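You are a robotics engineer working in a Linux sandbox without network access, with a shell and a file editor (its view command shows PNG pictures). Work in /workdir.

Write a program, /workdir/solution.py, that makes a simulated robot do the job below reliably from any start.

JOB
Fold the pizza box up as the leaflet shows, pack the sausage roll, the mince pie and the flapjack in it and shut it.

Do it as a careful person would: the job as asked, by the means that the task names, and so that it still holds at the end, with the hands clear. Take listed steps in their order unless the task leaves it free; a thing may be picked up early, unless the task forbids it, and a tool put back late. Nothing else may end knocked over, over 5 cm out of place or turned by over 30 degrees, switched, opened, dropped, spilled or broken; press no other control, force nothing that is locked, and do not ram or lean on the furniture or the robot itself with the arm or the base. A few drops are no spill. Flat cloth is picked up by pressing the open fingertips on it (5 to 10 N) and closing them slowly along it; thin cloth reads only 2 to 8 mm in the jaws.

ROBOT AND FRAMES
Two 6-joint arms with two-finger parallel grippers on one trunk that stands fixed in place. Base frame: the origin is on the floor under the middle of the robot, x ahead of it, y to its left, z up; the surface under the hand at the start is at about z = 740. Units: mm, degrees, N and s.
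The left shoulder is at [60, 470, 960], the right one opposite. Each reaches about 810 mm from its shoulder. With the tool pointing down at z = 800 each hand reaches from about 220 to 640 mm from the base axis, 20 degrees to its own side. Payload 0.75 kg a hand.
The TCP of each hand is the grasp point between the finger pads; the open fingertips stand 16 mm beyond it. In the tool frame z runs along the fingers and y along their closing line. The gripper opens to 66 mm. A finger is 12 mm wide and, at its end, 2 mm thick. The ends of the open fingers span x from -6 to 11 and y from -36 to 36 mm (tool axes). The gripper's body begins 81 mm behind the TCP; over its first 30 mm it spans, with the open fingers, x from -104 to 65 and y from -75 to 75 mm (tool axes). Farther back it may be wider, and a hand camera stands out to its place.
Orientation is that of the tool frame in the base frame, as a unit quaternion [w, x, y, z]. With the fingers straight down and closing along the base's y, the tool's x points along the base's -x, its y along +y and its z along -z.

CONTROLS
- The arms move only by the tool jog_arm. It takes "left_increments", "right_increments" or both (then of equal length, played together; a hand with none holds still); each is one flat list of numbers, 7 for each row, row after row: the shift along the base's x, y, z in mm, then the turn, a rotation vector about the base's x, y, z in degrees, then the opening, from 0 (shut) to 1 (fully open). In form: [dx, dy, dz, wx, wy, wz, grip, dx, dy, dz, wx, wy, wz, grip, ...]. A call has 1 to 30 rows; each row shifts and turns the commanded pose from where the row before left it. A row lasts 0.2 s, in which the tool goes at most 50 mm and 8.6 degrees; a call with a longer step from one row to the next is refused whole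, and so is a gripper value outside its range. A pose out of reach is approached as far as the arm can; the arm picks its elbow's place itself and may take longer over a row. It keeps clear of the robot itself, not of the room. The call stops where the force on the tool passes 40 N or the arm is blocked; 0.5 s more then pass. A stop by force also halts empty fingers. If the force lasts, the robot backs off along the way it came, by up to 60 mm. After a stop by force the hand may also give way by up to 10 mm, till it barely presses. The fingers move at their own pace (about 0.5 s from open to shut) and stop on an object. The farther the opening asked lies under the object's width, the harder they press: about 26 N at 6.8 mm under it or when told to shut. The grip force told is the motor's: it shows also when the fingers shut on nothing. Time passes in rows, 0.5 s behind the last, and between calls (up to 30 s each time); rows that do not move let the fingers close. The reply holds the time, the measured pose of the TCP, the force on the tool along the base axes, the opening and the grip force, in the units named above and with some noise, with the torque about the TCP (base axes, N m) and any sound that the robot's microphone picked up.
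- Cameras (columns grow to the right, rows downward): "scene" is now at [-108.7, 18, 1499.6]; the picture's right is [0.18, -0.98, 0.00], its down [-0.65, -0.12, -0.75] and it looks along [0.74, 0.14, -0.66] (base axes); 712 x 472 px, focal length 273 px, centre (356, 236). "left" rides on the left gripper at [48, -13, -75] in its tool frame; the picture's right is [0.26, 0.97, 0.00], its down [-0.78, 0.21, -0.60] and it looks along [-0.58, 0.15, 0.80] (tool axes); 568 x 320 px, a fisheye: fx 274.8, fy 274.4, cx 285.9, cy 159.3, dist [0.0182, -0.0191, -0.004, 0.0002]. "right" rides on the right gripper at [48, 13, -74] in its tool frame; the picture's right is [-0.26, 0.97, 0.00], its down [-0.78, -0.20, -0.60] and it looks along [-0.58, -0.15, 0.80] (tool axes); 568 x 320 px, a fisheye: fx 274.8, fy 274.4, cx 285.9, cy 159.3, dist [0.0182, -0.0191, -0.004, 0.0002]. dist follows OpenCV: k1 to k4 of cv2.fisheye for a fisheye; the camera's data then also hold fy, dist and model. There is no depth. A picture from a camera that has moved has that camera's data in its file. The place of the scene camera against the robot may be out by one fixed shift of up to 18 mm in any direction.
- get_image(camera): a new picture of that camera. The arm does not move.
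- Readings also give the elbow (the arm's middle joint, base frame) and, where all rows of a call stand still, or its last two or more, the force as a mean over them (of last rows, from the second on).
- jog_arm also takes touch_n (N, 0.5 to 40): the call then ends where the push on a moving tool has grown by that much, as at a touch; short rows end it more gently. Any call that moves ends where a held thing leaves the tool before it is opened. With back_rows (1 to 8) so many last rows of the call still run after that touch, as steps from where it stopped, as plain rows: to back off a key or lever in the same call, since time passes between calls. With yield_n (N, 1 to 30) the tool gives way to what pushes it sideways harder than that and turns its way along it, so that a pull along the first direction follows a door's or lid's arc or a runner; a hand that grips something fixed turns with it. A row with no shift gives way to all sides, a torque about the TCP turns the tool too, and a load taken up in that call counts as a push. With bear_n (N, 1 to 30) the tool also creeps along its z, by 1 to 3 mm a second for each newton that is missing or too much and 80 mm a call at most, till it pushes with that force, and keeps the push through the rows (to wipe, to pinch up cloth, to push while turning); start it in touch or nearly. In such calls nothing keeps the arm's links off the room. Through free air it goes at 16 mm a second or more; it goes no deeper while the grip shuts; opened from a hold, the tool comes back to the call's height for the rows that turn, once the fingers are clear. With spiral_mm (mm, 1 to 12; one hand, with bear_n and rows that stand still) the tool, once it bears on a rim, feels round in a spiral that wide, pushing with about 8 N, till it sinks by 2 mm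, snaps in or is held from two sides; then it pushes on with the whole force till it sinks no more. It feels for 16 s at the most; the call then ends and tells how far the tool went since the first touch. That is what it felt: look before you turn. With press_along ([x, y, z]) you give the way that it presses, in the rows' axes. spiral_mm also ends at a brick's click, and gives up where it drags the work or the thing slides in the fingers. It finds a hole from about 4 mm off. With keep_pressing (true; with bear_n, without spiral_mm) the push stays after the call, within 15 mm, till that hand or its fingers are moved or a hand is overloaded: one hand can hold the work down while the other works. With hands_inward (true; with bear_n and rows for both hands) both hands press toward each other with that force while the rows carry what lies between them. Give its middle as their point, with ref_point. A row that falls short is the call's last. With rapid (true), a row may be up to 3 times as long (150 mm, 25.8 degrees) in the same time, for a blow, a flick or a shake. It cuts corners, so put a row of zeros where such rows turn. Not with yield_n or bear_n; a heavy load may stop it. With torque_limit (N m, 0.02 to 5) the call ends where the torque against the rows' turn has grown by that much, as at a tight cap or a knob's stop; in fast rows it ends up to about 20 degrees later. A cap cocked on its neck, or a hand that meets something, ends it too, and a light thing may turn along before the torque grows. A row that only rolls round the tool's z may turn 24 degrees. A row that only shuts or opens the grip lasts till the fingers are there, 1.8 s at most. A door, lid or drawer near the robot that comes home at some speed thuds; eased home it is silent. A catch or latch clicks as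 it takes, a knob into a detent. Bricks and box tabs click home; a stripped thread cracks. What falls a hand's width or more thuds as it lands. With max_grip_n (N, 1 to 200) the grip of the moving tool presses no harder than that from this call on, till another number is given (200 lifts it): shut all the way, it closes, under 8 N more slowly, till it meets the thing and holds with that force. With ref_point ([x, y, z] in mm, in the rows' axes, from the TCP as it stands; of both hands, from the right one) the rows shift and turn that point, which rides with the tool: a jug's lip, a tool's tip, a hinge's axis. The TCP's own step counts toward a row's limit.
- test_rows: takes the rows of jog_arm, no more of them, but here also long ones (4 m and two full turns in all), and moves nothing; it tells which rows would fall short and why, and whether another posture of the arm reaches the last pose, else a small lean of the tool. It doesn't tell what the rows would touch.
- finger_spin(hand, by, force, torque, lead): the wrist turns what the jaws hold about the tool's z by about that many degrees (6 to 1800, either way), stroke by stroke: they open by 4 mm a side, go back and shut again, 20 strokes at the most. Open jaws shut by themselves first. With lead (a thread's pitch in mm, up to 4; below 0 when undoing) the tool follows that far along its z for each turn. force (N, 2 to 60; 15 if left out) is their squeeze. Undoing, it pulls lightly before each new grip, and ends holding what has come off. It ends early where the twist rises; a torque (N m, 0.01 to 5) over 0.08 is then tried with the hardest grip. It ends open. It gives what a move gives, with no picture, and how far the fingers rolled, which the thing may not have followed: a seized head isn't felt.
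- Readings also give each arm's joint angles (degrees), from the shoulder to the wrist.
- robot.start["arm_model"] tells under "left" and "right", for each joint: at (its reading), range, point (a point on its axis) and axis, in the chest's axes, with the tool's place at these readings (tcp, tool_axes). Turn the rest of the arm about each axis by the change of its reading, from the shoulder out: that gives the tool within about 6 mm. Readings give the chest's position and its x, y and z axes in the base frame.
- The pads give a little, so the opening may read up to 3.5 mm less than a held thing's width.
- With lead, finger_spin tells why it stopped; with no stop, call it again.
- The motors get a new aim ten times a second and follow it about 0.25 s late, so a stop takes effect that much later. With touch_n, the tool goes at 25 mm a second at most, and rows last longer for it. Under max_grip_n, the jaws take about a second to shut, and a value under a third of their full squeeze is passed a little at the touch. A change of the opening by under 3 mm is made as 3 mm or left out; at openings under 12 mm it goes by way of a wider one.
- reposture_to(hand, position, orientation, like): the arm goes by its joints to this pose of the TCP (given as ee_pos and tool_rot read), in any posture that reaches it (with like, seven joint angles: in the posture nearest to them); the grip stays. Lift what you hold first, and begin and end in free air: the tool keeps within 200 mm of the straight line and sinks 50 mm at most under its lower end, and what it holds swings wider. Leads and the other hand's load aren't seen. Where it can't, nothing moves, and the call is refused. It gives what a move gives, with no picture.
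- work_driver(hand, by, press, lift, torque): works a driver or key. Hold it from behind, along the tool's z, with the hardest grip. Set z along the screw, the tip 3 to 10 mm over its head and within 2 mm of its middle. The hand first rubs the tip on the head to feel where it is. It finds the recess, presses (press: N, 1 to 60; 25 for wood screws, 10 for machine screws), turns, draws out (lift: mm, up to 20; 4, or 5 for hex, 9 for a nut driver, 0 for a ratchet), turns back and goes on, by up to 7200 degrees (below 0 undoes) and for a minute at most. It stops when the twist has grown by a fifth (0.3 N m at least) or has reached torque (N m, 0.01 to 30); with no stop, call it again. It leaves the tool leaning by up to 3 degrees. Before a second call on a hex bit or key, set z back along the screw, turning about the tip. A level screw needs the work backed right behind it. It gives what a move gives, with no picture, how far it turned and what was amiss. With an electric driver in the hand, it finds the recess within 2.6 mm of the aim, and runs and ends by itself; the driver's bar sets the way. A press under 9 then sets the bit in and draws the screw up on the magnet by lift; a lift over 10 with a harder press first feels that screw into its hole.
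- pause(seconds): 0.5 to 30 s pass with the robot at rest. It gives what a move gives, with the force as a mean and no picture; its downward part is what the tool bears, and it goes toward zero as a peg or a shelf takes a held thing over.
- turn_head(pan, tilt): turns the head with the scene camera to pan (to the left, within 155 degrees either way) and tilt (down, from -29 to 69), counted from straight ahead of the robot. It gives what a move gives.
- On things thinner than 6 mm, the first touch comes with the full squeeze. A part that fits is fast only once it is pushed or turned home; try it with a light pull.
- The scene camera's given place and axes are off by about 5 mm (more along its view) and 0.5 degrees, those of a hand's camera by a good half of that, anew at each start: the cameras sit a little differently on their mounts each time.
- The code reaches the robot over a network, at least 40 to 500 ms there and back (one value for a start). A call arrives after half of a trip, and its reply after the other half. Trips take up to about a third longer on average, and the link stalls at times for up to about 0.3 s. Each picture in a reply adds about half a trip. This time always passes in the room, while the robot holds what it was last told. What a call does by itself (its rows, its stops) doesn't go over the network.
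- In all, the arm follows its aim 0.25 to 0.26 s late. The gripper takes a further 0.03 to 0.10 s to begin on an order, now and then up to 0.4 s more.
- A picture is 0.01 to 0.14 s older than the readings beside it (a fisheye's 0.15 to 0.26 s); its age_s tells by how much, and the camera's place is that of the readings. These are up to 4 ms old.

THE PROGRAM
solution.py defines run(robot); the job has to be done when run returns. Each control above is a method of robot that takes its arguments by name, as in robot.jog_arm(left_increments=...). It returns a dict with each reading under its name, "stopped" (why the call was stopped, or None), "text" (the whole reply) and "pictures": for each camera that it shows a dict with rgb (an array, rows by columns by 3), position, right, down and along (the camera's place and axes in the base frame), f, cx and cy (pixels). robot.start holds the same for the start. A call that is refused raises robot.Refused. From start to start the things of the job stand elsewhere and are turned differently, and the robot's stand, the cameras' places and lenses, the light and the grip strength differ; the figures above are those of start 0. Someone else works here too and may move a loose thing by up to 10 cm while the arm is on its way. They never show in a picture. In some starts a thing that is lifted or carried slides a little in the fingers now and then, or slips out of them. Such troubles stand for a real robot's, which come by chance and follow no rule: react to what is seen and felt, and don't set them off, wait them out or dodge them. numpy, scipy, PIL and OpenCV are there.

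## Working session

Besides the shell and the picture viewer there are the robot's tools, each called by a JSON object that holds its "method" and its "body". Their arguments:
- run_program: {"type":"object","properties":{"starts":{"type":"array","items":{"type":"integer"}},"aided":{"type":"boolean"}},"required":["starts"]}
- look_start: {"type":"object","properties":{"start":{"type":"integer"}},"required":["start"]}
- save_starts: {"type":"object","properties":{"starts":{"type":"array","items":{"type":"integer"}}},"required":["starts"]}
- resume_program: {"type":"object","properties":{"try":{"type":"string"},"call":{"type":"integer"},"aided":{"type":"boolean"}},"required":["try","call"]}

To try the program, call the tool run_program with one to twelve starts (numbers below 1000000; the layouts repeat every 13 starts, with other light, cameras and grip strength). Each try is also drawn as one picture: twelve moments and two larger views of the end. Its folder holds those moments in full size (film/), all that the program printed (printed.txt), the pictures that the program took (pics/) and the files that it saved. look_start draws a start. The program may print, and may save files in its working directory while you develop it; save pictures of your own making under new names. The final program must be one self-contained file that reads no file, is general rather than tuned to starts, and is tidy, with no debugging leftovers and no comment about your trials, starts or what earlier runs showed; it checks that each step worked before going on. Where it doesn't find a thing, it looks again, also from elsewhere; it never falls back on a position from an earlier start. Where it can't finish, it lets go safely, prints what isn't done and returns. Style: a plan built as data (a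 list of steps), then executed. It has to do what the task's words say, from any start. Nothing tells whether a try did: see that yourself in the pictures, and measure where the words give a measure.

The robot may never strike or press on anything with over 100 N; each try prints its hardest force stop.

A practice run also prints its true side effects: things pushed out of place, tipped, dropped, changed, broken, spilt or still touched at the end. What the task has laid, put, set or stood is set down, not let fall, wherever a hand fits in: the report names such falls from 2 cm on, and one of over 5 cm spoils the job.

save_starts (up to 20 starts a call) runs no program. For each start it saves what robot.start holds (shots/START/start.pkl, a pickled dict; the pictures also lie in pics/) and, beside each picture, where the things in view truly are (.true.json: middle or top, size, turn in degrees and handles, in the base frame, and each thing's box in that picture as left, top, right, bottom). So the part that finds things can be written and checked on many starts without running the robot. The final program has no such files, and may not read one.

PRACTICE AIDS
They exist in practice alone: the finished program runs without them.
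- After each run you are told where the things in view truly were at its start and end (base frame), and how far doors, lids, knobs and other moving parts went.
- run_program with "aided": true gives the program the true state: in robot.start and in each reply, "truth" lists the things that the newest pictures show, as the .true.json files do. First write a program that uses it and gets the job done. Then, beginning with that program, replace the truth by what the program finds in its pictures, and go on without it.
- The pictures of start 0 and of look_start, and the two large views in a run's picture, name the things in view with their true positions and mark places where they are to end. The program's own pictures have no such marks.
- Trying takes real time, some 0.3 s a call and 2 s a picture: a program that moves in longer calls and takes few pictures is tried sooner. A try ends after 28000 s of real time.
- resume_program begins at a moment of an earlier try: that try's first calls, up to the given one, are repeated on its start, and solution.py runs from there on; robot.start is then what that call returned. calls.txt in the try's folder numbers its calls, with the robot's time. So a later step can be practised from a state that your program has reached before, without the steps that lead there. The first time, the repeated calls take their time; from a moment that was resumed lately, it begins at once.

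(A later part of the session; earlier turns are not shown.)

```bash
cd /workdir; cat dev/prim.py | tail -c +28700; cat dev/mk.sh; cat dev/dry.py; cat dev/reach.py; cat dev/mont.py dev/zoom.py
```

```text
tre'][:2],753)
    d=c-SHOULDER['left'];a0=np.degrees(np.arctan2(d[1],d[0]));hd=a0+(t['yaw']-a0+90)%180-90
    R=tool(hd,lean);RB=tool(-90,lean);c=c+rot(Z,hd)@X*(7+lean/6)
    b.go(left=jp(b,'left',world(b,c+90*Z,R,66))+[P(n=2)]);b.pic('left',name[:4]+'90');b.go(left=[world(b,c+25*Z,R),P(n=2),world(b,c,R,n=2)],tag='over '+name);b.pic('left',name[:4]+'0')
    b.go(left=[P(w=0),P(n=6)],max_grip_n=4,tag='grip');w=b.last['left_width']
    b.go(left=[world(b,c+90*Z,R,n=4)]);b.go(left=jp(b,'left',P((*spot,100),RB,0))+[P(n=2),P((*spot,25),n=4),P(n=2),P((*spot,8),n=3),P(n=2)],tag='down')
    b.go(left=[P(w=min(66,w+9)),P(n=3),P((*spot,100),n=4)],tag='off')
    b.go(left=P(w=66),max_grip_n=200)
def lidF(e,L=122): return max(0,20.2*(5.5+.45*(92-e))/L) if e<85 else np.interp(e,(85,125),(1.5,0))
def close_lid(b):
    push=lambda e,f,g=0:-lid_axes(e)[1]*f-lid_axes(e)[0]*g
    bw0,psi=lid_state(b);e0=180-psi;BW=lambda e:np.interp(e,(76,e0),(88,bw0))
    def H(e,w=66,F=O,lift=0,L=118): return wing_hold(1,e,w,e-np.interp(e,(70,150),(40,68)),F,rho=np.interp(e,(70,130),(32,0)),lift=lift,bw=BW(e),L=L)
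    def N(e,w,F=O,lift=0): return wing_hold(-1,e,w,e-8,F,lift=lift,bw=BW(e),L=118)
    s=H(e0,lift=35,L=132);t=P(s.tip+110*dd(psi),s.R,66)
    b.go(right=jp(b,'right',t)+[s,P(n=2)],tag='behind')
    b.go(right=[H(e,66,push(e,lidF(e),np.interp(e,(64,85),(3,0))),L=np.interp(e,(64,85),(118,132))) for e in np.linspace(e0,64,14)],tag='64');print(lid_state(b))
    b.go(left=[P(F=O),P(w=40),P(n=2),P(FRONT+50*Z),P(FRONT+vec(-30,50,150))],tag='let go')
    s=N(64,66,lift=15);t=P(s.tip+40*Z-30*X,s.R,66);b.go(left=jp(b,'left',t)+[s,P(n=2),N(64,66)],tag='beside')
    Fw=lambda s,e,f:push(e,lidF(e)/2,1.5)-s*X*f
    def run(seq,tag): b.go(left=[N(e,w,Fw(-1,e,f)) for e,w,f in seq],right=[H(e,w,Fw(1,e,f)) for e,w,f in seq],tag=tag)
    run([(60,66,0)]+[(60,w,(66-w)/30*6) for w in np.linspace(64,36,7)]+[(60,36,6)]*2,'squeeze');b.pic('scene');print(lid_state(b))
    run([(e,36,6) for e in range(57,40,-3)],'42');print(lid_state(b))
    run([(e,36,6) for e in range(38,22,-3)],'23')
    run([(23,w,(66-w)/30*6) for w in np.linspace(40,66,5)],'open');b.pic('scene');print(lid_state(b))
    print('MARK',b.n)
    b.go(left=N(23,66,lift=70),right=H(23,66,push(23,lidF(23)),),tag='one');b.refresh()
    t=flap_hold(23,66,lift=60);b.go(left=jp(b,'left',t)+[P(n=2),flap_hold(23,66),flap_hold(22,66,push(22,3))],tag='front')
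    R=tool(0,10,35);t=P((0,-125,110),R,0,O)
    b.go(right=[H(23,66,lift=50),P(H(23,66,lift=50).tip+vec(0,-70,20))],left=flap_hold(22,66,push(22,5.5)),tag='swap');b.go(right=jp(b,'right',t)+[P((0,-115,35)),P(n=2),P((0,-91,35),n=3)],tag='back')
    K=np.linspace(0,1,8)[1:]
    b.go(left=[flap_hold(21,66-35*k,push(21,5.5,7*k)) for k in K]+[P(n=2)],right=[P(F=(0,5*k,0)) for k in K],tag='flap')
    b.go(left=[flap_hold(e,31,push(e,7,7)) for e in (18,15,12,9,8,8)],tag='in');b.pic('scene')
    b.go(left=[flap_hold(8,31,push(8,8,7*(1-k)),rho=45-45*k) for k in K],right=[P(F=(0,5*(1-k),0)) for k in K],tag='level')
    b.go(left=[flap_hold(e,31,push(e,f),rho=0) for e,f in ((5,10),(2,12),(0,15),(0,18),(0,18))],tag='home')
    b.go(left=[P(F=O,n=2),flap_hold(0,31,rho=0,lift=120)],right=P((0,-150,90)),tag='free')
    for _ in range(2): b.call('pause',seconds=5);print(b.angles(),lid_state(b))
def regrip(b):
    b.go(left=[P(w=44),P(n=2),P(b.tip('left')[0]+90*Z)]);b.refresh();b.sync('left',FRONT+80*Z,RF);b.sync('right',(0,-350,300),tool(60,30));b.refresh();grip_front(b);b.refresh()
def close_lid(b):
    push=lambda e,f,g=0:-lid_axes(e)[1]*f-lid_axes(e)[0]*g
    bw0,psi=lid_state(b);e0=180-psi;BW=lambda e:np.interp(e,(72,e0),(90,bw0));E1=108
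    def H(e,w=66,F=O,lift=0,L=118): return wing_hold(1,e,w,e-np.interp(e,(70,150),(40,68)),F,rho=np.interp(e,(E1,130),(32,15)),lift=lift,bw=BW(e),L=L)
    def N(e,phi,F=O,back=0,r=24):
        d,o=lid_axes(e);c,s=cs(phi);n=-X*s+o*c
        R=tool(-18,np.interp(e,(30,80),(36,50)))
        return P(BACK+45.1*dd(BW(e))+118*d-77*X+r*(-X*c-o*s)+(3+back)*n,R,0,F)
    s=H(e0,lift=35);t=P(s.tip+110*dd(psi),s.R,66);n=N(E1,57,back=35)
    b.go(left=[P(F=O),P(w=40),P(n=2),P(FRONT+90*Z)]);b.refresh()
    b.go(right=jp(b,'right',t)+[s,P(n=2)],left=jp(b,'left',P(n.tip+vec(-20,30,40),n.R,0)),tag='behind')
    b.go(right=[H(e,66,push(e,.5)) for e in np.linspace(e0,E1,5)],left=[P(n=4),n,P(n=2),N(E1,57,back=3,)],tag='up');print(lid_state(b))
    def run(seq,tag):
        l=[];r=[]
        for e,k in seq:
            phi=57+45*k;G=np.interp(e,(30,70,95,E1),(0,2.5,2.5,1))*k
            l.append(N(e,phi,push(e,lidF(e)*.3,G)+7*k*(X*cs(phi)[1]-lid_axes(e)[1]*cs(phi)[0])))
            r.append(H(e,66-30*k,push(e,lidF(e)*.7,G)-7*k*X))
        b.go(left=l,right=r,tag=tag)
    run([(E1,k) for k in np.linspace(0,1,9)]+[(E1,1)]*2,'squeeze');b.pic('scene');print(lid_state(b))
    run([(e,1) for e in range(E1-4,70,-4)],'72');print(lid_state(b))
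    run([(e,1) for e in range(68,46,-4)],'48');print(lid_state(b))
    run([(e,1) for e in range(44,22,-3)],'23')
    K=np.linspace(1,0,6)
    b.go(left=[N(23,57+45*k,7*k*X) for k in K]+[N(23,57,back=30)],right=[H(23,66-30*k,push(23,lidF(23))-7*k*X) for k in K],tag='open');b.pic('scene');print(lid_state(b))
    print('MARK',b.n)
    t=flap_hold(23,66,lift=60);b.go(left=[P(b.aim('left')[0]+vec(0,30,70))]);b.go(left=jp(b,'left',t)+[P(n=2),flap_hold(23,66),flap_hold(22,66,push(22,3))],tag='front')
    R=tool(0,10,35);t=P((0,-125,110),R,0,O)
    b.go(right=[H(23,66,lift=50),P(H(23,66,lift=50).tip+vec(0,-70,20))],left=flap_hold(22,66,push(22,5.5)),tag='swap');b.go(right=jp(b,'right',t)+[P((0,-115,35)),P(n=2),P((0,-91,35),n=3)],tag='back')
    K=np.linspace(0,1,8)[1:]
    b.go(left=[flap_hold(21,66-35*k,push(21,5.5,7*k)) for k in K]+[P(n=2)],right=[P(F=(0,5*k,0)) for k in K],tag='flap')
    b.go(left=[flap_hold(e,31,push(e,7,7)) for e in (18,15,12,9,8,8)],tag='in');b.pic('scene')
    b.go(left=[flap_hold(8,31,push(8,8,7*(1-k)),rho=45-45*k) for k in K],right=[P(F=(0,5*(1-k),0)) for k in K],tag='level')
    b.go(left=[flap_hold(e,31,push(e,f),rho=0) for e,f in ((5,10),(2,12),(0,15),(0,18),(0,18))],tag='home')
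    b.go(left=[P(F=O,n=2),flap_hold(0,31,rho=0,lift=120)],right=P((0,-150,90)),tag='free')
    for _ in range(2): b.call('pause',seconds=5);print(b.angles(),lid_state(b))
def close_wings(b):
    push=lambda e,f,g=0:-lid_axes(e)[1]*f-lid_axes(e)[0]*g
    bw0,psi=lid_state(b);e0=180-psi;BW=lambda e:np.interp(e,(72,e0),(90,bw0));E1=108;L=118
    def spot(s,e,phi,back=0,depth=24):
        d,o=lid_axes(e);c,sn=cs(phi);n=s*X*sn+o*c
        return BACK+45.1*dd(BW(e))+L*d+s*X*(77+depth*c/sn)-depth*o+(1.5+back)*n,n
    def H(e,phi,F=O,back=0,lift=0,rho=24):
        k=e-np.interp(e,(70,150),(40,68));R=wing_hold(1,e,66,k,rho=rho).R;p,n=spot(1,e,phi,back)
        return P(at(p+lift*lid_axes(e)[1],R,X),R,66,F)
    def N(e,phi,F=O,back=0): return P(spot(-1,e,phi,back+2)[0],tool(-18,np.interp(e,(30,80),(36,50))),0,F)
    s=H(e0,57,back=8,lift=35);t=P(s.tip+110*dd(psi),s.R,66);n=N(E1,57,back=35)
    b.go(left=[P(F=O),P(w=40),P(n=2),P(FRONT+90*Z)]);b.refresh()
    b.go(right=jp(b,'right',t)+[s,P(n=2)],left=jp(b,'left',P(n.tip+vec(-20,30,40),n.R,0)))
    b.go(right=[H(e,57,push(e,.5),back=4) for e in np.linspace(e0,E1,5)],left=[P(n=4),n,P(n=2),N(E1,57,back=4)],tag='up')
    def run(E,tag):
        l=[];r=[]
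        for e in E:
            phi=np.interp(e,(54,62,75,90,104),(102,92,80,68,57));f=.23*(phi-57);G=np.interp(e,(30,60,90,104),(0,1.5,.5,0))
            l.append(N(e,phi,push(e,lidF(e)*.35,G)+f*cs(phi)[1]*X))
            r.append(H(e,phi,push(e,lidF(e)*.65,G)-f*cs(phi)[1]*X))
        b.go(left=l,right=r,tag=tag)
    for a,z in ((104,90),(88,76),(74,62),(60,54),(52,40),(38,24)):
        run(np.arange(a,z-1,-2),str(z))
        if z in(76,54): b.pic('scene')
    K=np.linspace(1,0,6)
    b.go(left=[N(24,57+45*k,10*k*X) for k in K]+[N(24,57,back=30)],right=[H(24,102,push(24,lidF(24))-10*k*X,back=8*(1-k)) for k in K],tag='open');b.pic('scene')
    print('MARK',b.n)
    return H(24,102,back=8,lift=50)
def close_flap(b,up):
    push=lambda e,f,g=0:-lid_axes(e)[1]*f-lid_axes(e)[0]*g
    b.refresh();t=flap_hold(23,66,lift=60);b.go(left=[P(b.aim('left')[0]+vec(0,30,70))]);b.go(left=jp(b,'left',t)+[P(n=2),flap_hold(23,66),flap_hold(22,66,push(22,3))],tag='front')
    R=tool(0,10,35);t=P((0,-125,110),R,0,O)
    b.go(right=[up,P(up.tip+vec(0,-70,20))],left=flap_hold(22,66,push(22,5.5)),tag='swap');b.go(right=jp(b,'right',t)+[P((0,-115,35)),P(n=2),P((0,-91,35),n=3)],tag='back')
    K=np.linspace(0,1,8)[1:]
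    b.go(left=[flap_hold(21,66-35*k,push(21,5.5,7*k)) for k in K]+[P(n=2)],right=[P(F=(0,5*k,0)) for k in K],tag='flap')
    b.go(left=[flap_hold(e,31,push(e,7,7)) for e in (18,15,12,9,8,8)],tag='in');b.pic('scene')
    b.go(left=[flap_hold(8,31,push(8,8,7*(1-k)),rho=45-45*k) for k in K],right=[P(F=(0,5*(1-k),0)) for k in K],tag='level')
    b.go(left=[flap_hold(e,31,push(e,f),rho=0) for e,f in ((5,10),(2,12),(0,15),(0,18),(0,18))],tag='home')
    b.go(left=[P(F=O,n=2),flap_hold(0,31,rho=0,lift=120)],right=P((0,-150,90)),tag='free')
    for _ in range(2): b.call('pause',seconds=5);print(b.angles(),lid_state(b))
def close_wings(b):
    push=lambda e,f,g=0:-lid_axes(e)[1]*f-lid_axes(e)[0]*g
    bw0,psi=lid_state(b);e0=180-psi;BW=lambda e:np.interp(e,(72,e0),(90,bw0));E1=94;L=118
    def spot(s,e,phi,back=0,depth=24):
        d,o=lid_axes(e);c,sn=cs(phi);n=s*X*sn+o*c
        return BACK+45.1*dd(BW(e))+L*d+s*X*(77+depth*c/sn)-depth*o+(1.5+back)*n,n
    def H(e,phi,F=O,back=0,lift=0,rho=24):
        k=e-np.interp(e,(70,150),(40,68));R=wing_hold(1,e,66,k,rho=rho).R;p,n=spot(1,e,phi,back)
        return P(at(p+lift*lid_axes(e)[1],R,X),R,66,F)
    def N(e,phi,w,F=O,back=0):
        p,R=wing_pose(-1,BW(e),180-e,phi,32,122,20,True);return P(p-back*R[:,2],R,w,F)
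    s=H(e0,57,back=8,lift=35);t=P(s.tip+110*dd(psi),s.R,66)
    b.go(left=[P(F=O),P(w=40),P(n=2),P(FRONT+90*Z)]);b.refresh()
    b.go(right=jp(b,'right',t)+[s,P(n=2)],left=jp(b,'left',N(E1,57,44,back=110)))
    b.go(right=[H(e,57,push(e,.7),back=4) for e in np.linspace(e0,E1,6)]+[P(n=2)],left=[P(n=6),N(E1,57,44,back=50),P(n=2),N(E1,57,44,back=0),P(n=2)])
    b.go(left=[P(w=0),P(n=2)],tag='grip')
    def run(E,tag):
        l=[];r=[]
        for e in E:
            phi=np.interp(e,(36,46,56,E1),(92,100,100,57));f=.12*(phi-57);G=np.interp(e,(30,60,85,E1),(0,2.5,2.5,0))
            l.append(N(e,phi,0,push(e,lidF(e)*.3,G)+f*X))
            r.append(H(e,phi,push(e,lidF(e)*.7)-f*X))
        b.go(left=l,right=r,tag=tag)
    for a,z in ((92,78),(76,56),(54,44),(42,36)):
        run(np.arange(a,z-1,-2),str(z))
        if z in(56,): b.pic('scene')
    n=N(36,90,7,back=45);b.go(left=[N(36,90,7),P(n=2),n,P(n.tip+vec(-20,50,10))],right=[H(36,100,push(36,lidF(36)),back=8),P(n=3)],tag='open');b.pic('scene')
    b.go(right=[H(e,100,push(e,lidF(e)*.8),back=8) for e in (33,30,27,24,24)],tag='24')
    print('MARK',b.n)
    return lambda e,f=0:H(e,100,push(e,lidF(e)+f),back=10,lift=-2)
def close_flap(b,H):
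    b.refresh();R=tool(-90,50)
    def T(e,phi,f=0,back=0,depth=19):
        d,o=lid_axes(e);c,s=cs(phi);n=d*s+o*c
        return P(LID+(162.3+depth*c/s)*d-depth*o+(4+back)*n,R,0,-f*d)
    b.go(left=jp(b,'left',T(20,57,back=50))+[P(n=2),T(20,57,back=4)],tag='front')
    b.go(left=[T(20,a,.14*(a-57)) for a in np.linspace(57,108,9)]+[P(n=2)],tag='flap')
    b.go(left=[T(e,108,7) for e in (18,16,14,12,10,9,9)],right=[H(e) for e in (18,16,14,12,10,9,9)],tag='in');b.pic('scene');b.pic('left')
    b.go(left=[T(9,90,0),P(T(9,90,back=15).tip+40*Z),P((0,58,95),tool(-90,30),30),P(n=2)],tag='out')
    b.go(left=[P((0,58,58),n=3),P((0,58,48),F=(0,0,-8),n=4)],right=[P(n=3),P(H(9).tip+60*Z,F=O,n=4)],tag='press')
    b.go(left=[P(F=(0,0,-20),n=4),P(n=3)],tag='home')
    b.go(left=[P(F=O,n=4),P((0,70,150))],right=P((0,-150,150)),tag='free')
    for _ in range(2): b.call('pause',seconds=5);print(b.angles(),lid_state(b))
def close_flap(b,H):
    b.refresh();u=-20
    def T(e,phi,f=0,g=0,lift=0,depth=24):
        d,o=lid_axes(e);c,s=cs(phi);a=162.3+depth*c/s+1.5/s-124;h=depth+1.5;w=min(66,np.hypot(a,h));rho=np.degrees(np.arctan2(h,a))
        return P(LID+u*X+124*d+(1.5+lift)*o+(d*cs(rho)[0]-o*cs(rho)[1])*w/2,tool(0,5,e-rho),w,-o*f-d*g)
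    b.go(left=jp(b,'left',T(24,45,lift=50))+[P(n=2),T(24,45,lift=5),T(22,45,2),P(n=2)],tag='front')
    up=H(22);R=tool(0,10,35);t=P((0,-125,100),R,0,O)
    b.go(right=[P(up.tip+vec(15,0,50),F=O),P(up.tip+vec(15,-80,70))],left=T(21,45,4),tag='swap');b.go(right=jp(b,'right',t)+[P((u,-115,30)),P(n=2),P((u,-91,30),n=3)],tag='back')
    A=np.linspace(45,106,10)
    b.go(left=[T(20,a,4,max(0,a-55)*.08) for a in A]+[P(n=2)],right=[P(F=(0,max(0,a-55)*.08,0)) for a in A],tag='flap')
    b.go(left=[T(e,106,5+(20-e)/4,4) for e in (18,16,14,12,10,8,8)],tag='in');b.pic('scene');b.pic('left')
    b.go(left=[T(7,90,8,0,depth=k) for k in (20,15,10,5,0)],right=P(F=O,n=4),tag='level')
    b.go(left=[P((u,55,48),tool(0,5),36,(0,0,-12),n=4),P(F=(0,0,-22),n=4),P(n=3)],tag='home')
    b.go(left=[P(F=O,n=4),P((0,70,150))],right=P((0,-150,150)),tag='free')
    for _ in range(2): b.call('pause',seconds=20);print(b.angles(),lid_state(b))
#!/bin/bash
cat /workdir/dev/core.py /workdir/dev/prim.py - > /workdir/solution.py
"kinematic dry run of solution.py: python3 dev/dry.py x y"
import sys,pickle,glob,numpy as np
src=open('/workdir/solution.py').read();G={};exec(src,G);globals().update(G)
class Fake:
    def __init__(s):
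        s.q={'left':vec(40,20,100,0,60,40),'right':vec(20,10,120,0,60,20)};s.w={h:66 for h in HANDS};s.cmd={h:fk(h,s.q[h]) for h in HANDS};s.start=s.read();s.n=0
    def read(s):
        r={'stopped':None,'text':'','truth':[{"name":"pizza box","centre":[float(sys.argv[1]),float(sys.argv[2]),741],"yaw":180+float(sys.argv[4])},{"name":"mince pie","centre":[330,294,759],"yaw":-171},{"name":"sausage roll","centre":[317,378,759],"yaw":-167},{"name":"flapjack","centre":[343,210,759],"yaw":-176}],'pictures':{c:{} for c in('scene','left','right')}}
        for h in HANDS:
            p,R=fk(h,s.q[h]);x=Rot.from_matrix(R).as_quat()
            r.update({h+'_ee_pos':p,h+'_tool_rot':[x[3],*x[:3]],h+'_joint angles':np.insert(s.q[h],2,0),h+'_width':s.w[h],h+'_force':[0,0,0],h+'_grasp_force':0})
        return r
    def move(s,h,p,R):
        q=ik(h,p,R,s.q[h]);s.cmd[h]=(p,R)
        if q is None: print('   !! unreachable',h,p);return
        t=p+16*R[:,2];pts=[t+R@vec(x,y,-k) for x,y,k in [(0,75,97),(0,-75,97),(-104,0,97),(65,0,97),(0,40,200),(0,-40,200),(40,0,200),(-40,0,200)]]
        deck=min(max(x[0]-188,x[2]-833) for x in pts);tab=min(x[2]-740 for x in pts);m=min((q-QLO).min(),(QHI-q).min())
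        if abs(q-s.q[h]).max()>30 or q[4]<8 or m<3 or deck<10 or tab<10: s.warn.append('%s q%s deck %.0f table %.0f'%(h,q.round(),deck,tab))
        s.q[h]=q
    def jog_arm(s,**k):
        s.warn=[]
        for h in HANDS:
            for r in np.reshape(k.get(h+'_increments',[]),(-1,7)):
                if np.linalg.norm(r[:3])>50 or np.linalg.norm(r[3:6])>8.6: s.warn.append('long row %s'%r)
                s.move(h,s.cmd[h][0]+r[:3],from_rotvec(r[3:6])@s.cmd[h][1]);s.w[h]=r[6]*66
        if s.warn: print('   !!',len(s.warn),s.warn[0],'|',s.warn[-1])
        return s.read()
    def reposture_to(s,hand,position,orientation,**k):
        s.q[hand]=ik(hand,vec(*position),q2R(orientation));s.cmd[hand]=(vec(*position),q2R(orientation));return s.read()
    def __getattr__(s,n): return lambda **k:s.read()
old=G['carry']
def carry2(b,to,th=0):
    sys.argv[1:3]=to;sys.argv[4]=th;old(b,to,th)
G['carry']=carry2;G['lid_state']=lambda b:(float(sys.argv[3]),float(sys.argv[3])+3);G['Bot'].show=lambda s,h,tag='':print(tag,h[0],end='; ');G['Bot'].save=lambda s:0;G['Bot'].now=lambda s,n:30
G['run'](Fake())
exec(open('/workdir/dev/core.py').read());exec(open('/workdir/dev/prim.py').read())
def margin(h,c,th,tip,R):
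    B=rot(Z,th);p=vec(*c,740)+B@vec(*tip);Rw=B@R;w=p-215.75*Rw[:,2];D=np.linalg.norm(w-SHOULDER[h])
    q=ik(h,p-16*Rw[:,2],Rw,vec(30,20,100,0,50,0))
    pts=[p+Rw@vec(x,y,-s) for x,y,s in [(0,75,97),(0,-75,97),(-104,0,97),(65,0,97),(0,35,0),(0,-35,0),(0,40,200),(0,-40,200)]]
    deck=min(max(x[0]-188,x[2]-833) for x in pts);tab=min(x[2]-740 for x in pts)
    return '%s D%.0f deck%.0f tab%.0f q%s'%(h[0],D,deck,tab,None if q is None else q.round().astype(int))
def scan(h,c,th,poses):
    "along a list of poses, wrist unflipped: joint margin, least q5, most reach, largest jump"
    B=rot(Z,th);qs=[];D=0
    for x in poses:
        tip,R=(x.tip,x.R) if isinstance(x,P) else x
        p=vec(*c,740)+B@vec(*tip);Rw=B@R;D=max(D,np.linalg.norm(p-215.75*Rw[:,2]-SHOULDER[h]));qs.append(ik(h,p-16*Rw[:,2],Rw))
    if D>605: return 'unreach %.0f'%D
    qs=np.array(qs);m=np.minimum(qs-QLO,QHI-qs).min(0)
    return 'm%.0f/j%d q5 %.0f D%.0f J%.0f'%(m.min(),m.argmin()+1,qs[:,4].min(),D,np.abs(np.diff(qs,axis=0)).max())
import sys,pickle,glob,numpy as np,cv2
from PIL import Image
run=sorted(glob.glob('/workdir/runs/*'))[-1] if len(sys.argv)<2 or sys.argv[1]=='-' else glob.glob('/workdir/runs/%s*'%sys.argv[1])[0]
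o=pickle.load(open(run+'/out.pkl','rb'));ims=[]
sel=sys.argv[2].split(',') if len(sys.argv)>2 else None
sys.path.insert(0,'/workdir/dev');from dv import project
for k,p in o['pics'].items():
    if sel and not any(s in k for s in sel): continue
    im=p['rgb']
    if p['cam']=='scene':
        c=np.array(p['truth']['pizza box']['centre'])+[0,-40,30] if 'pizza box' in p.get('truth',{}) else np.array([400,-60,770.])
        u,v=project(p,c);w=p['f']*.34;M=np.array([[w/284,0,u-w],[0,w/284,v-w*160/284]])
        im=cv2.warpAffine(im,M,(568,320),flags=cv2.INTER_CUBIC|cv2.WARP_INVERSE_MAP)
    else: im=im[::-1,::-1].copy()
    cv2.putText(im,k,(4,16),0,.55,(0,255,0),2);ims.append(im)
while len(ims)%3: ims.append(0*ims[0])
m=Image.fromarray(np.vstack([np.hstack(ims[i:i+3]) for i in range(0,len(ims),3)]))
s=float(sys.argv[3]) if len(sys.argv)>3 else .75
m.resize((int(m.width*s),int(m.height*s)),Image.LANCZOS).save('/workdir/pics/m.png');print(run,len(ims))
import sys,pickle,glob,numpy as np,cv2
from PIL import Image
run=sorted(glob.glob('/workdir/runs/*'))[-1] if sys.argv[1]=='-' else glob.glob('/workdir/runs/%s*'%sys.argv[1])[0]
o=pickle.load(open(run+'/out.pkl','rb'));x,y,w=map(int,sys.argv[2:5]);ims=[]
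for k,p in o['pics'].items():
    if len(sys.argv)>5 and not any(s in k for s in sys.argv[5].split(',')): continue
    im=cv2.resize(p['rgb'][::-1,::-1][y-w:y+w,x-w:x+w],(320,320),interpolation=cv2.INTER_CUBIC);cv2.putText(im,k,(4,16),0,.55,(0,255,0),2);ims.append(im)
Image.fromarray(np.hstack(ims)).save('/workdir/pics/m.png')
```

```bash
cd /workdir; cat dev/dv.py dev/fit0.py dev/cal1.py; cat runs/053*/printed.txt | tail -40; ls runs/053*/ runs/053*/film
```

```text
import json,pickle,numpy as np,cv2
from PIL import Image
from scipy.spatial.transform import Rotation as Rot
np.set_printoptions(precision=2,suppress=True,linewidth=160)
def project(p,X):
    d=X-p['position']; x=d@p['right'];y=d@p['down'];z=d@p['along']
    if p.get('model')=='fisheye':
        r=np.hypot(x,y)+1e-9; th=np.arctan2(r,z);k=p['dist'];t2=th*th
        s=th*(1+t2*(k[0]+t2*(k[1]+t2*(k[2]+t2*k[3]))))/r
        return np.stack([p['cx']+p['f']*x*s,p['cy']+p['fy']*y*s],-1)
    return np.stack([p['cx']+p['f']*x/z,p['cy']+p['f']*y/z],-1)
def truth(i):
    t={}
    for c in ['scene','left','right']:
        for th in json.load(open(f'/workdir/shots/{i}/pics/000_{c}.true.json'))['things']: t[th['name']]=th
    return t
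def boxpose(t):
    b=t['pizza box']; c=np.array(b['centre']);y=np.radians(b['yaw']-180);num=0;den=0
    for n,th in t.items():
        if 'pivot' in th and 'ear' not in n and 'wing' not in n:
            d=(np.array(th['pivot'])-c)[:2]; a=np.arctan2(d[1],d[0])-y; a=(a+np.pi/4)%(np.pi/2)-np.pi/4
            num+=a*(d@d);den+=d@d
    return c,y+num/den
def rectify(p,c,y,ur=(-150,150),vr=(-350,200),s=2,z=743):
    v,u=np.meshgrid(np.arange(vr[1],vr[0],-1/s),np.arange(ur[1],ur[0],-1/s))
    X=np.stack([c[0]+u*np.cos(y)-v*np.sin(y),c[1]+u*np.sin(y)+v*np.cos(y),0*u+z],-1)
    q=project(p,X).astype(np.float32)
    return cv2.remap(p['rgb'],q[...,0],q[...,1],cv2.INTER_CUBIC)
import sys;sys.path.insert(0,'/workdir/dev')
from dv import *
import core
from scipy.optimize import least_squares
from scipy.ndimage import map_coordinates,gaussian_filter,minimum_filter
# half outline polylines (u>=0), walking from the front to the back
POLY=[[(0,182),(24,182)],[(28,185),(61,185)],[(65,182),(77,182),(80,139)],[(85,140),(114,140),(125,120),(125,86)],[(127,82),(127,-82)],[(125,-86),(125,-115),(114,-134),(85,-134)],
 [(80,-137),(92,-146),(103,-159),(113,-178),(113,-276),(80,-290)],[(75,-297),(61,-331),(0,-331)]]
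def samples(poly,gap=4):
    P=[];N=[];I=[];k=0
    for pl in poly:
        for j in range(len(pl)-1):
            a,b=np.array(pl[j],float),np.array(pl[j+1],float);L=np.linalg.norm(b-a);n=max(2,int(L/gap));d=(b-a)/L
            for t in (np.arange(n)+.5)/n:
                if min(t,1-t)*L<1.5: continue
                for s in (1,-1):
                    P.append([s*(a+t*(b-a))[0],(a+t*(b-a))[1],3]);N.append([-s*d[1],d[0],0]);I.append((k+j,t,s))
        k+=len(pl)
    return np.array(P),np.array(N),I
def moved(p,x):
    R=Rot.from_rotvec(x[3:]/100).as_matrix();q=dict(p);q['position']=p['position']+x[:3]
    for k in ('right','down','along'): q[k]=R@p[k]
    return q
def find(p,P,N,rng):
    g=gaussian_filter(p['rgb'].astype(float)@[.2,.8,0],.7);dark=minimum_filter(g,5)<70
    a=project(p,P);T=np.cross(N,[0,0,1]);t=project(p,P+T)-a;t/=np.linalg.norm(t,axis=1)[:,None];n=np.c_[t[:,1],-t[:,0]];n*=np.sign(((project(p,P+N)-a)*n).sum(1))[:,None]
    s=np.arange(-rng-2,rng+2.1,.5);Q=a[:,None]+s[None,:,None]*n[:,None]
    v=map_coordinates(np.log(g+5),[Q[...,1],Q[...,0]],order=1,cval=np.nan);dk=map_coordinates(dark*1.,[Q[...,1],Q[...,0]],order=1,cval=1)>0
    d=v[:,:-4]-v[:,4:];d[dk[:,:-4]|dk[:,4:]]=0;d=np.nan_to_num(d);i=d[:,1:-1].argmax(1)+1;r=np.arange(len(i))
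    c=d[r,i];l=d[r,i-1];h=d[r,i+1];off=s[2:-2][i]+.25*np.clip((l-h)/(l-2*c+h-1e-9),-1,1)
    ok=(c>.07)&(l>0)&(h>0)&(c>=l)&(c>=h)
    return a+off[:,None]*n,n,ok
def track(p,P,N,rngs=(25,15,8,4,3)):
    x=np.zeros(6)
    for rng in rngs:
        m,n,ok=find(moved(p,x),P,N,rng)
        f=lambda x:np.r_[((project(moved(p,x),P[ok])-m[ok])*n[ok]).sum(1),x*.05]
        x=least_squares(f,x,loss='cauchy',f_scale=max(.5,rng/6)).x
    r=f(x)[:-6]
    return x,m,n,ok,r
def inbox(p,c,y):
    R=Rot.from_euler('z',-y).as_matrix();q=dict(p);q['position']=R@(p['position']-[c[0],c[1],740])
    for k in ('right','down','along'): q[k]=R@p[k]
    return q
if __name__=='__main__':
    o=pickle.load(open('runs/004_start4/out.pkl','rb'));c,y=boxpose(truth(4));print(c,np.degrees(y))
    pics=[inbox(p,c,y) for p in o['pics'].values()]
    V=np.array([v for pl in POLY for v in pl],float);V0=V.copy()
    def polys(V):
        out=[];k=0
        for pl in POLY: out.append(V[k:k+len(pl)]);k+=len(pl)
        return out
    cur=list(pics)
    for it in range(3):
        P,N,I=samples(polys(V));obs=[]
        for k,p in enumerate(cur):
            x,m,n,ok,r=track(p,P,N,(25,15,8,4,3) if it==0 else (5,3));cur[k]=moved(p,x);obs.append((m,n,ok))
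        i0=np.array([i[0] for i in I]);t=np.array([i[1] for i in I])[:,None];s=np.array([i[2] for i in I])
        def f(z):
            W=z[:V.size].reshape(-1,2);Pp=W[i0]*(1-t)+W[i0+1]*t;Pp=np.c_[Pp[:,0]*s,Pp[:,1],0*s+3]
            res=[((project(moved(p,z[V.size+6*k:V.size+6*k+6]),Pp[ok])-m[ok])*n[ok]).sum(1) for k,(p,(m,n,ok)) in enumerate(zip(cur,obs))]
            return np.concatenate(res+[(W-V0).ravel()*.3,z[V.size:]*.02])
        z=least_squares(f,np.r_[V.ravel(),np.zeros(6*len(cur))],loss='soft_l1',f_scale=.5,max_nfev=12).x
        V=z[:V.size].reshape(-1,2);cur=[moved(p,z[V.size+6*k:V.size+6*k+6]) for k,p in enumerate(cur)]
        print('rms',np.median(np.abs(f(z))))
    for pl in polys(V): print(pl.round(1).tolist())
    acc=0;w=0
    for p,q in zip(pics,cur):
        Rp=np.c_[p['right'],p['down'],p['along']];Rq=np.c_[q['right'],q['down'],q['along']];dR=Rq@Rp.T
        pe,Re=core.pose(p['read'],p['cam']);pe=pe-[c[0],c[1],740]
        print(p['cam'][0],core.joints(p['read'],p['cam']).round(),'dTCP',q['position']+dR@(pe-p['position'])-pe,'drot tool',Re.T@core.rotvec(dR))
        im=rectify(q,[0,0],0,s=3,z=3).astype(float);g=cv2.erode(im[...,1],np.ones((15,15)))>75
        ww=g*np.exp(-((np.mgrid[150:-150:-1/3,200:-350:-1/3]-q['position'][:2,None,None])**2).sum(0)/150**2)/q['position'][2]**3
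        acc=acc+im*ww[...,None];w=w+ww[...,None]
    im=(acc/(w+1e-30)).astype(np.uint8).copy()
    for u in range(-150,151,10): cv2.line(im,(0,(150-u)*3),(8 if u%50 else 20,(150-u)*3),(0,0,255))
    for v in range(-350,201,10): cv2.line(im,((200-v)*3,0),((200-v)*3,8 if v%50 else 20),(0,0,255))
    Image.fromarray(im).save('pics/mosaic.png');pickle.dump((pics,cur),open('dev/cal4.pkl','wb'))
import sys;sys.path.insert(0,'/workdir/dev')
from dv import *
from core import *
import fit0
from scipy.optimize import least_squares
np.set_printoptions(precision=2,suppress=True,linewidth=170)
POLY=[[(0,181.6),(24,181.6)],[(29,184.6),(60,184.6)],[(65,181.6),(75.6,181.6),(78.7,139)],[(85,142.1),(114,142.1),(124.3,122.2),(124.3,86)],[(126.4,82),(126.4,-82)],[(124.7,-86),(124.7,-115.4),(114.6,-135.9),(85,-135.9)],
 [(82,-139),(92.1,-144.6),(104,-158.9),(114.2,-178.4),(114.2,-274.2),(82,-287.3)],[(71.5,-298),(60.5,-332.3),(0,-332.3)]]
P,N,I=fit0.samples(POLY)
pics,cur=pickle.load(open('dev/cal4.pkl','rb'));c,y=boxpose(truth(4));c=vec(c[0],c[1],740)
Rb=Rot.from_euler('z',y).as_matrix()
def grav(h,q):
    p,R,Pj,A=chain(h,q);m=[0,.8,.4,.3,.2,.6];cm=[Pj[0],(Pj[1]+Pj[2])/2,(Pj[2]+Pj[3])/2,(Pj[3]+Pj[4])/2,(Pj[4]+Pj[5])/2,Pj[5]]
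    return np.array([sum(A[j]@np.cross(cm[k]-Pj[j],vec(0,0,-9.81*m[k])) for k in range(j,6)) for j in range(6)])/1000
D={h:[] for h in HANDS};prev={}
for k,(p,q) in enumerate(zip(pics,cur)):
    h=p['cam'];qq=joints(p['read'],h);dr=np.sign(qq-prev.get(h,qq));prev[h]=qq
    if k in (2,12): continue
    x,m,n,ok,r=fit0.track(q,P,N,(3,3));good=np.where(ok)[0][np.abs(r)<1]
    pe,Re=pose(p['read'],h);qq=ik(h,pe,Re,qq)
    cp=Re.T@(Rb@p['position']+c-pe);cR=Re.T@Rb@np.c_[p['right'],p['down'],p['along']]
    D[h].append(dict(p=p,q=qq,dr=dr,g=grav(h,qq),cp=cp,cR=cR,P=P[good]@Rb.T+c,m=m[good],n=n[good],F=np.array(p['read'][h+'_force'])))
def cam(h,d,z,e=0):
    pt,Rt=fk(h,d['q']+z[:6]+z[12:18]*d['g']+z[18:24]*d['dr']+e);C=Rt@from_rotvec(z[9:12])@d['cR']
    return dict(d['p'],position=pt+Rt@(d['cp']+z[6:9])+z[24:27],right=C[:,0],down=C[:,1],along=C[:,2])
for h in HANDS:
  for name,sg,sb in (('off',1e-4,1e-4),('sag',.5,1e-4),('sag+bl',.5,.5)):
    sig=np.r_[[5]*6,[2]*3,[.3]*3,[sg]*6,[sb]*6,[.5]*3]
    def res(d,z,e=0): return ((project(cam(h,d,z,e),d['P'])-d['m'])*d['n']).sum(1)
    f=lambda z:np.concatenate([res(d,z*sig)/np.sqrt(len(d['P']))*4 for d in D[h]]+[z])
    z=least_squares(f,np.zeros(27)).x*sig
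    print(h,name,'rms px',np.array([np.sqrt(np.mean(res(d,z)**2)) for d in D[h]]));print('   ',z[:6],z[6:12],z[12:18],z[18:24])
    if name!='off':
      for d in D[h]:
        e=least_squares(lambda e:np.r_[res(d,z,e)/np.sqrt(len(d['P']))*30,e/.3],np.zeros(6)).x
        if name=='sag':print('      e',e,'dTCP',jac(h,d['q'])[:3]@np.radians(e),np.sqrt(np.mean(res(d,z,e)**2)).round(2),d['dr'])
#4 front l [ 1.5 83.3 14.4] e [1.5 0.  0.4] F [ 0 -1 16] w 8.4 32.9 box 0,5,1 +0° t0 bw=40 lf=56
#5 carried l [32.  56.  14.1] e [0.5 0.5 0.1] F [-6  9  2] w 8.4 33.2 box 16,-23,1 -11° t0 bw=40 lf=56
[364. -27. 740.] -9.871820643518582
#11 grip l [-85.6 -91.6 169. ] e [ 2.2 -0.9  1.2] F [-4  7  1] w 1.8 33.5 box 2,0,1 +1° t0 bw=69 llw=56 l=18 lf=56 rlw=57
#12 78 l [-82.  -48.  163.7] e [ 0.2 -2.3  1.9] F [ 3 -8  1] w 1.8 33.2 box -1,3,1 +0° t0 bw=80 llw=73 l=22 lf=56 rlw=75
#12 78 r [ 55.6 -56.2 160.3] e [ 0.9 -0.6  0.6] F [-4 -6  1] w 66.0 1.0 box -1,3,1 +0° t0 bw=80 llw=73 l=22 lf=56 rlw=75
#13 56 l [-69.2  -1.5 138.3] e [4.3 0.5 1.6] F [-8  3  6] w 1.8 32.6 box -1,3,1 +0° t0 bw=87 llw=99 l=36 lf=56 rlw=99
#13 56 r [ 43.6 -12.  139.4] e [-0.5 -0.3  1.1] F [-1 -8  3] w 66.0 0.7 box -1,3,1 +0° t0 bw=87 llw=99 l=36 lf=56 rlw=99
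#15 44 l [-69.2  17.7 116.6] e [ 4.9  2.8 -0.5] F [-2  1  4] w 1.8 33.1 box -1,3,1 +1° t0 llw=99 l=46 lf=56 rlw=98
#15 44 r [ 43.1   6.9 121.7] e [-1.6  1.1  0.9] F [-1 -8  6] w 66.0 0.2 box -1,3,1 +1° t0 llw=99 l=46 lf=56 rlw=98
#16 36 l [-72.4  26.9  99.6] e [ 3.9  3.1 -2.5] F [-3  1  3] w 1.8 32.8 box -1,1,2 +1° t0 llw=99 l=53 lf=56 rlw=92
#16 36 r [ 43.6  17.1 108.1] e [-3.9  2.   0.7] F [-3 -8  5] w 66.0 0.7 box -1,1,2 +1° t0 llw=99 l=53 lf=56 rlw=92
#17 open l [-93.9 119.5 113.8] e [ 3.1  0.7 -1.5] F [ 4 -2 -8] w 7.8 0.0 box -2,2,1 +1° t0 bw=91 llw=86 l=55 lf=49 rlw=86
#17 open r [ 48.7  17.5 103.4] e [-3.3  1.5 -2.6] F [-7 -7  3] w 66.0 0.5 box -2,2,1 +1° t0 bw=91 llw=86 l=55 lf=49 rlw=86
#19 24 r [50.1 28.  81.9] e [-1.9  1.8 -1.5] F [-3 -4  4] w 66.0 0.9 box -1,3,1 +1° t0 bw=91 llw=87 l=67 lf=49 rlw=87
MARK 19
#21 front l [-18.3  62.5  92.6] e [ 1.7  1.6 -2. ] F [  9 -10  -3] w 65.7 0.0 box 0,0,1 +0° t0 llw=87 l=68 lf=49 rlw=87
#22 swap l [-18.4  63.4  90. ] e [ 1.6  1.8 -2.1] F [ 7 -8 -1] w 66.0 0.2 box 0,0,1 +0° t0 llw=87 l=69 lf=49 rlw=87
#22 swap r [ 70.7 -51.9 148.7] e [ 1.8 -0.2  1.4] F [ 8  8 -3] w 65.7 0.1 box 0,0,1 +0° t0 llw=87 l=69 lf=49 rlw=87
#24 back r [-20.8 -91.5  29.4] e [-0.8 -0.5 -0.6] F [-2 -5  2] w 0.0 25.4 box 0,0,1 +0° t0 bw=91 llw=87 l=69 lf=49 rlw=87
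#25 flap l [-22.2  49.1  80.4] e [-2.2 -0.2 -3.7] F [ 8 -7 -2] w 40.8 0.6 box -1,-8,1 +2° t0 bw=90 llw=87 l=73 lf=74 rlw=87
#25 flap r [-24.1 -85.8  31.3] e [-4.1  5.2  1.3] F [-2 -4  3] w 0.0 25.5 box -1,-8,1 +2° t0 bw=90 llw=87 l=73 lf=74 rlw=87
#26 in l [-22.5  53.6  54.7] e [-2.5 -0.5 -0.3] F [-1  4 17] w 40.5 0.1 box -0,-11,1 +2° t0 bw=91 llw=87 l=82 lf=64 rlw=87
#29 level l [-21.6  61.2  56.6] e [-1.6  5.  -8.3] F [-7  8  4] w 40.5 0.1 box -0,-10,1 +2° t0 bw=91 llw=87 l=85 lf=44 rlw=87
#29 level r [-20.4 -88.3  30.6] e [-0.4  2.7  0.6] F [-1 -2  1] w 0.0 26.2 box -0,-10,1 +2° t0 bw=91 llw=87 l=85 lf=44 rlw=87
#30 home l [-20.7  57.8  48.2] e [-0.7  2.8  0.2] F [ 1 -1 14] w 37.5 0.1 box -0,-10,1 +2° t0 bw=88 llw=87 l=90 lf=5 rlw=87
#31 free l [  0.5  71.  151.3] e [0.5 1.  1.3] F [ 1 -2 -5] w 34.8 0.1 box -0,-10,1 +2° t0 bw=88 llw=87 l=89 lf=24 rlw=87
#31 free r [   0.8 -151.   149.6] e [ 0.8 -1.  -0.4] F [ 0  2 -4] w 0.0 25.6 box -0,-10,1 +2° t0 bw=88 llw=87 l=89 lf=24 rlw=87
box -0,-10,1 +2° t0 bw=88 llw=87 l=89 lf=25 rlw=87 (np.float64(87.87748966055584), np.float64(177.17748966055584))
box -0,-10,1 +2° t0 bw=88 l=89 lf=25 rlw=87 (np.float64(87.87748966055584), np.float64(177.17748966055584))
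runs/053_start4/:
calls.txt
film
film.png
out.pkl
pics
printed.txt
solution.py

runs/053_start4/film:
00_768s.png
01_768s.png
02_798s.png
03_798s.png
04_803s.png
05_803s.png
06_833s.png
07_833s.png
08_882s.png
09_882s.png
10_882s.png
11_882s.png
```

View /workdir/runs/053_start4/film.png

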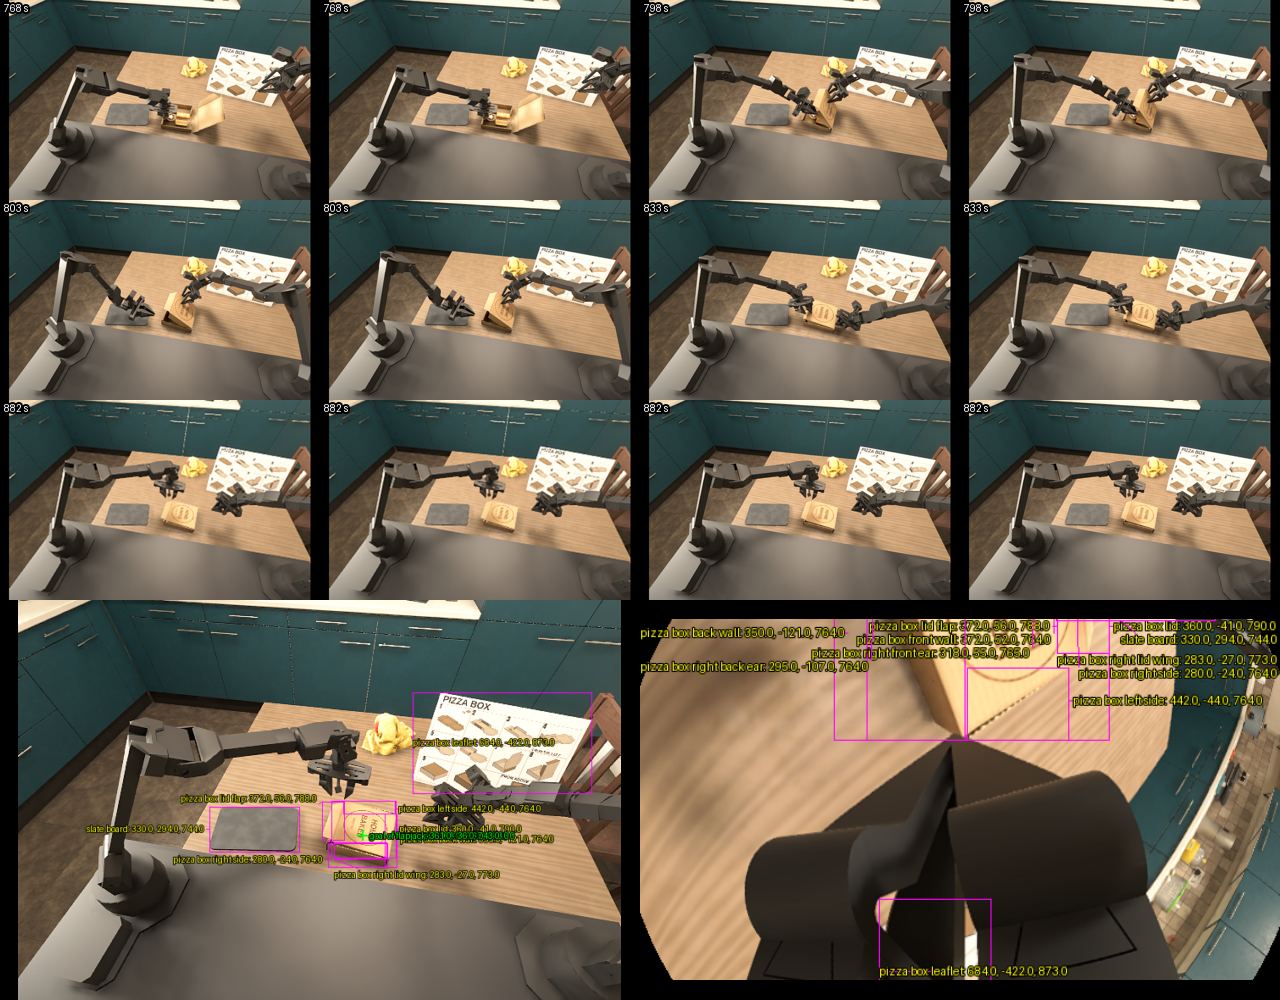

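```bash
cd /workdir; ls pics | head -50; cat runs/047_start4/calls.txt | cut -c1-110 | tail -80
```

```text
all_scene.png
blank2.png
leaf.png
leaf2.png
m.png
mosaic.png
rect.png
133 616.3 s jog_arm
134 616.4 s get_image
135 627.0 s pause
136 627.1 s get_image
137 627.3 s get_image
138 634.0 s jog_arm
139 635.4 s jog_arm
140 637.0 s jog_arm
141 640.8 s jog_arm
142 645.4 s jog_arm
143 645.5 s get_image
144 650.2 s jog_arm
145 651.8 s jog_arm
146 655.6 s jog_arm
147 660.2 s jog_arm
148 660.3 s get_image
149 666.2 s jog_arm
150 667.8 s jog_arm
151 673.3 s jog_arm
152 676.7 s jog_arm
153 681.9 s jog_arm
154 684.3 s jog_arm
155 684.4 s get_image
156 684.5 s get_image
157 687.6 s jog_arm
158 687.7 s get_image
159 690.0 s jog_arm
160 690.1 s get_image
161 694.1 s jog_arm
162 695.5 s jog_arm
163 702.2 s jog_arm
164 704.0 s jog_arm
165 706.4 s jog_arm
166 707.5 s jog_arm
167 707.6 s get_image
168 713.7 s jog_arm
169 713.8 s get_image
170 715.9 s jog_arm
171 716.0 s get_image
172 720.2 s jog_arm
173 721.7 s jog_arm
174 728.3 s jog_arm
175 730.3 s jog_arm
176 732.7 s jog_arm
177 733.7 s jog_arm
178 733.9 s get_image
179 738.7 s jog_arm
180 738.8 s get_image
181 740.9 s jog_arm
182 741.0 s get_image
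183 744.0 s jog_arm
184 745.5 s jog_arm
185 752.1 s jog_arm
186 752.9 s jog_arm
187 755.3 s jog_arm
188 756.3 s jog_arm
189 761.0 s jog_arm
190 761.0 s get_image
191 764.3 s jog_arm
192 767.6 s jog_arm
193 768.8 s jog_arm
194 768.9 s get_image
195 769.0 s get_image
196 773.5 s jog_arm
197 776.7 s jog_arm
198 776.9 s get_image
199 779.7 s jog_arm
200 785.7 s jog_arm
201 788.4 s jog_arm
202 788.5 s get_image
203 788.6 s get_image
204 790.7 s jog_arm
205 790.8 s get_image
206 792.6 s jog_arm
207 794.2 s jog_arm
208 794.3 s get_image
209 794.5 s get_image
210 795.7 s jog_arm
211 802.4 s jog_arm
212 804.2 s jog_arm
```

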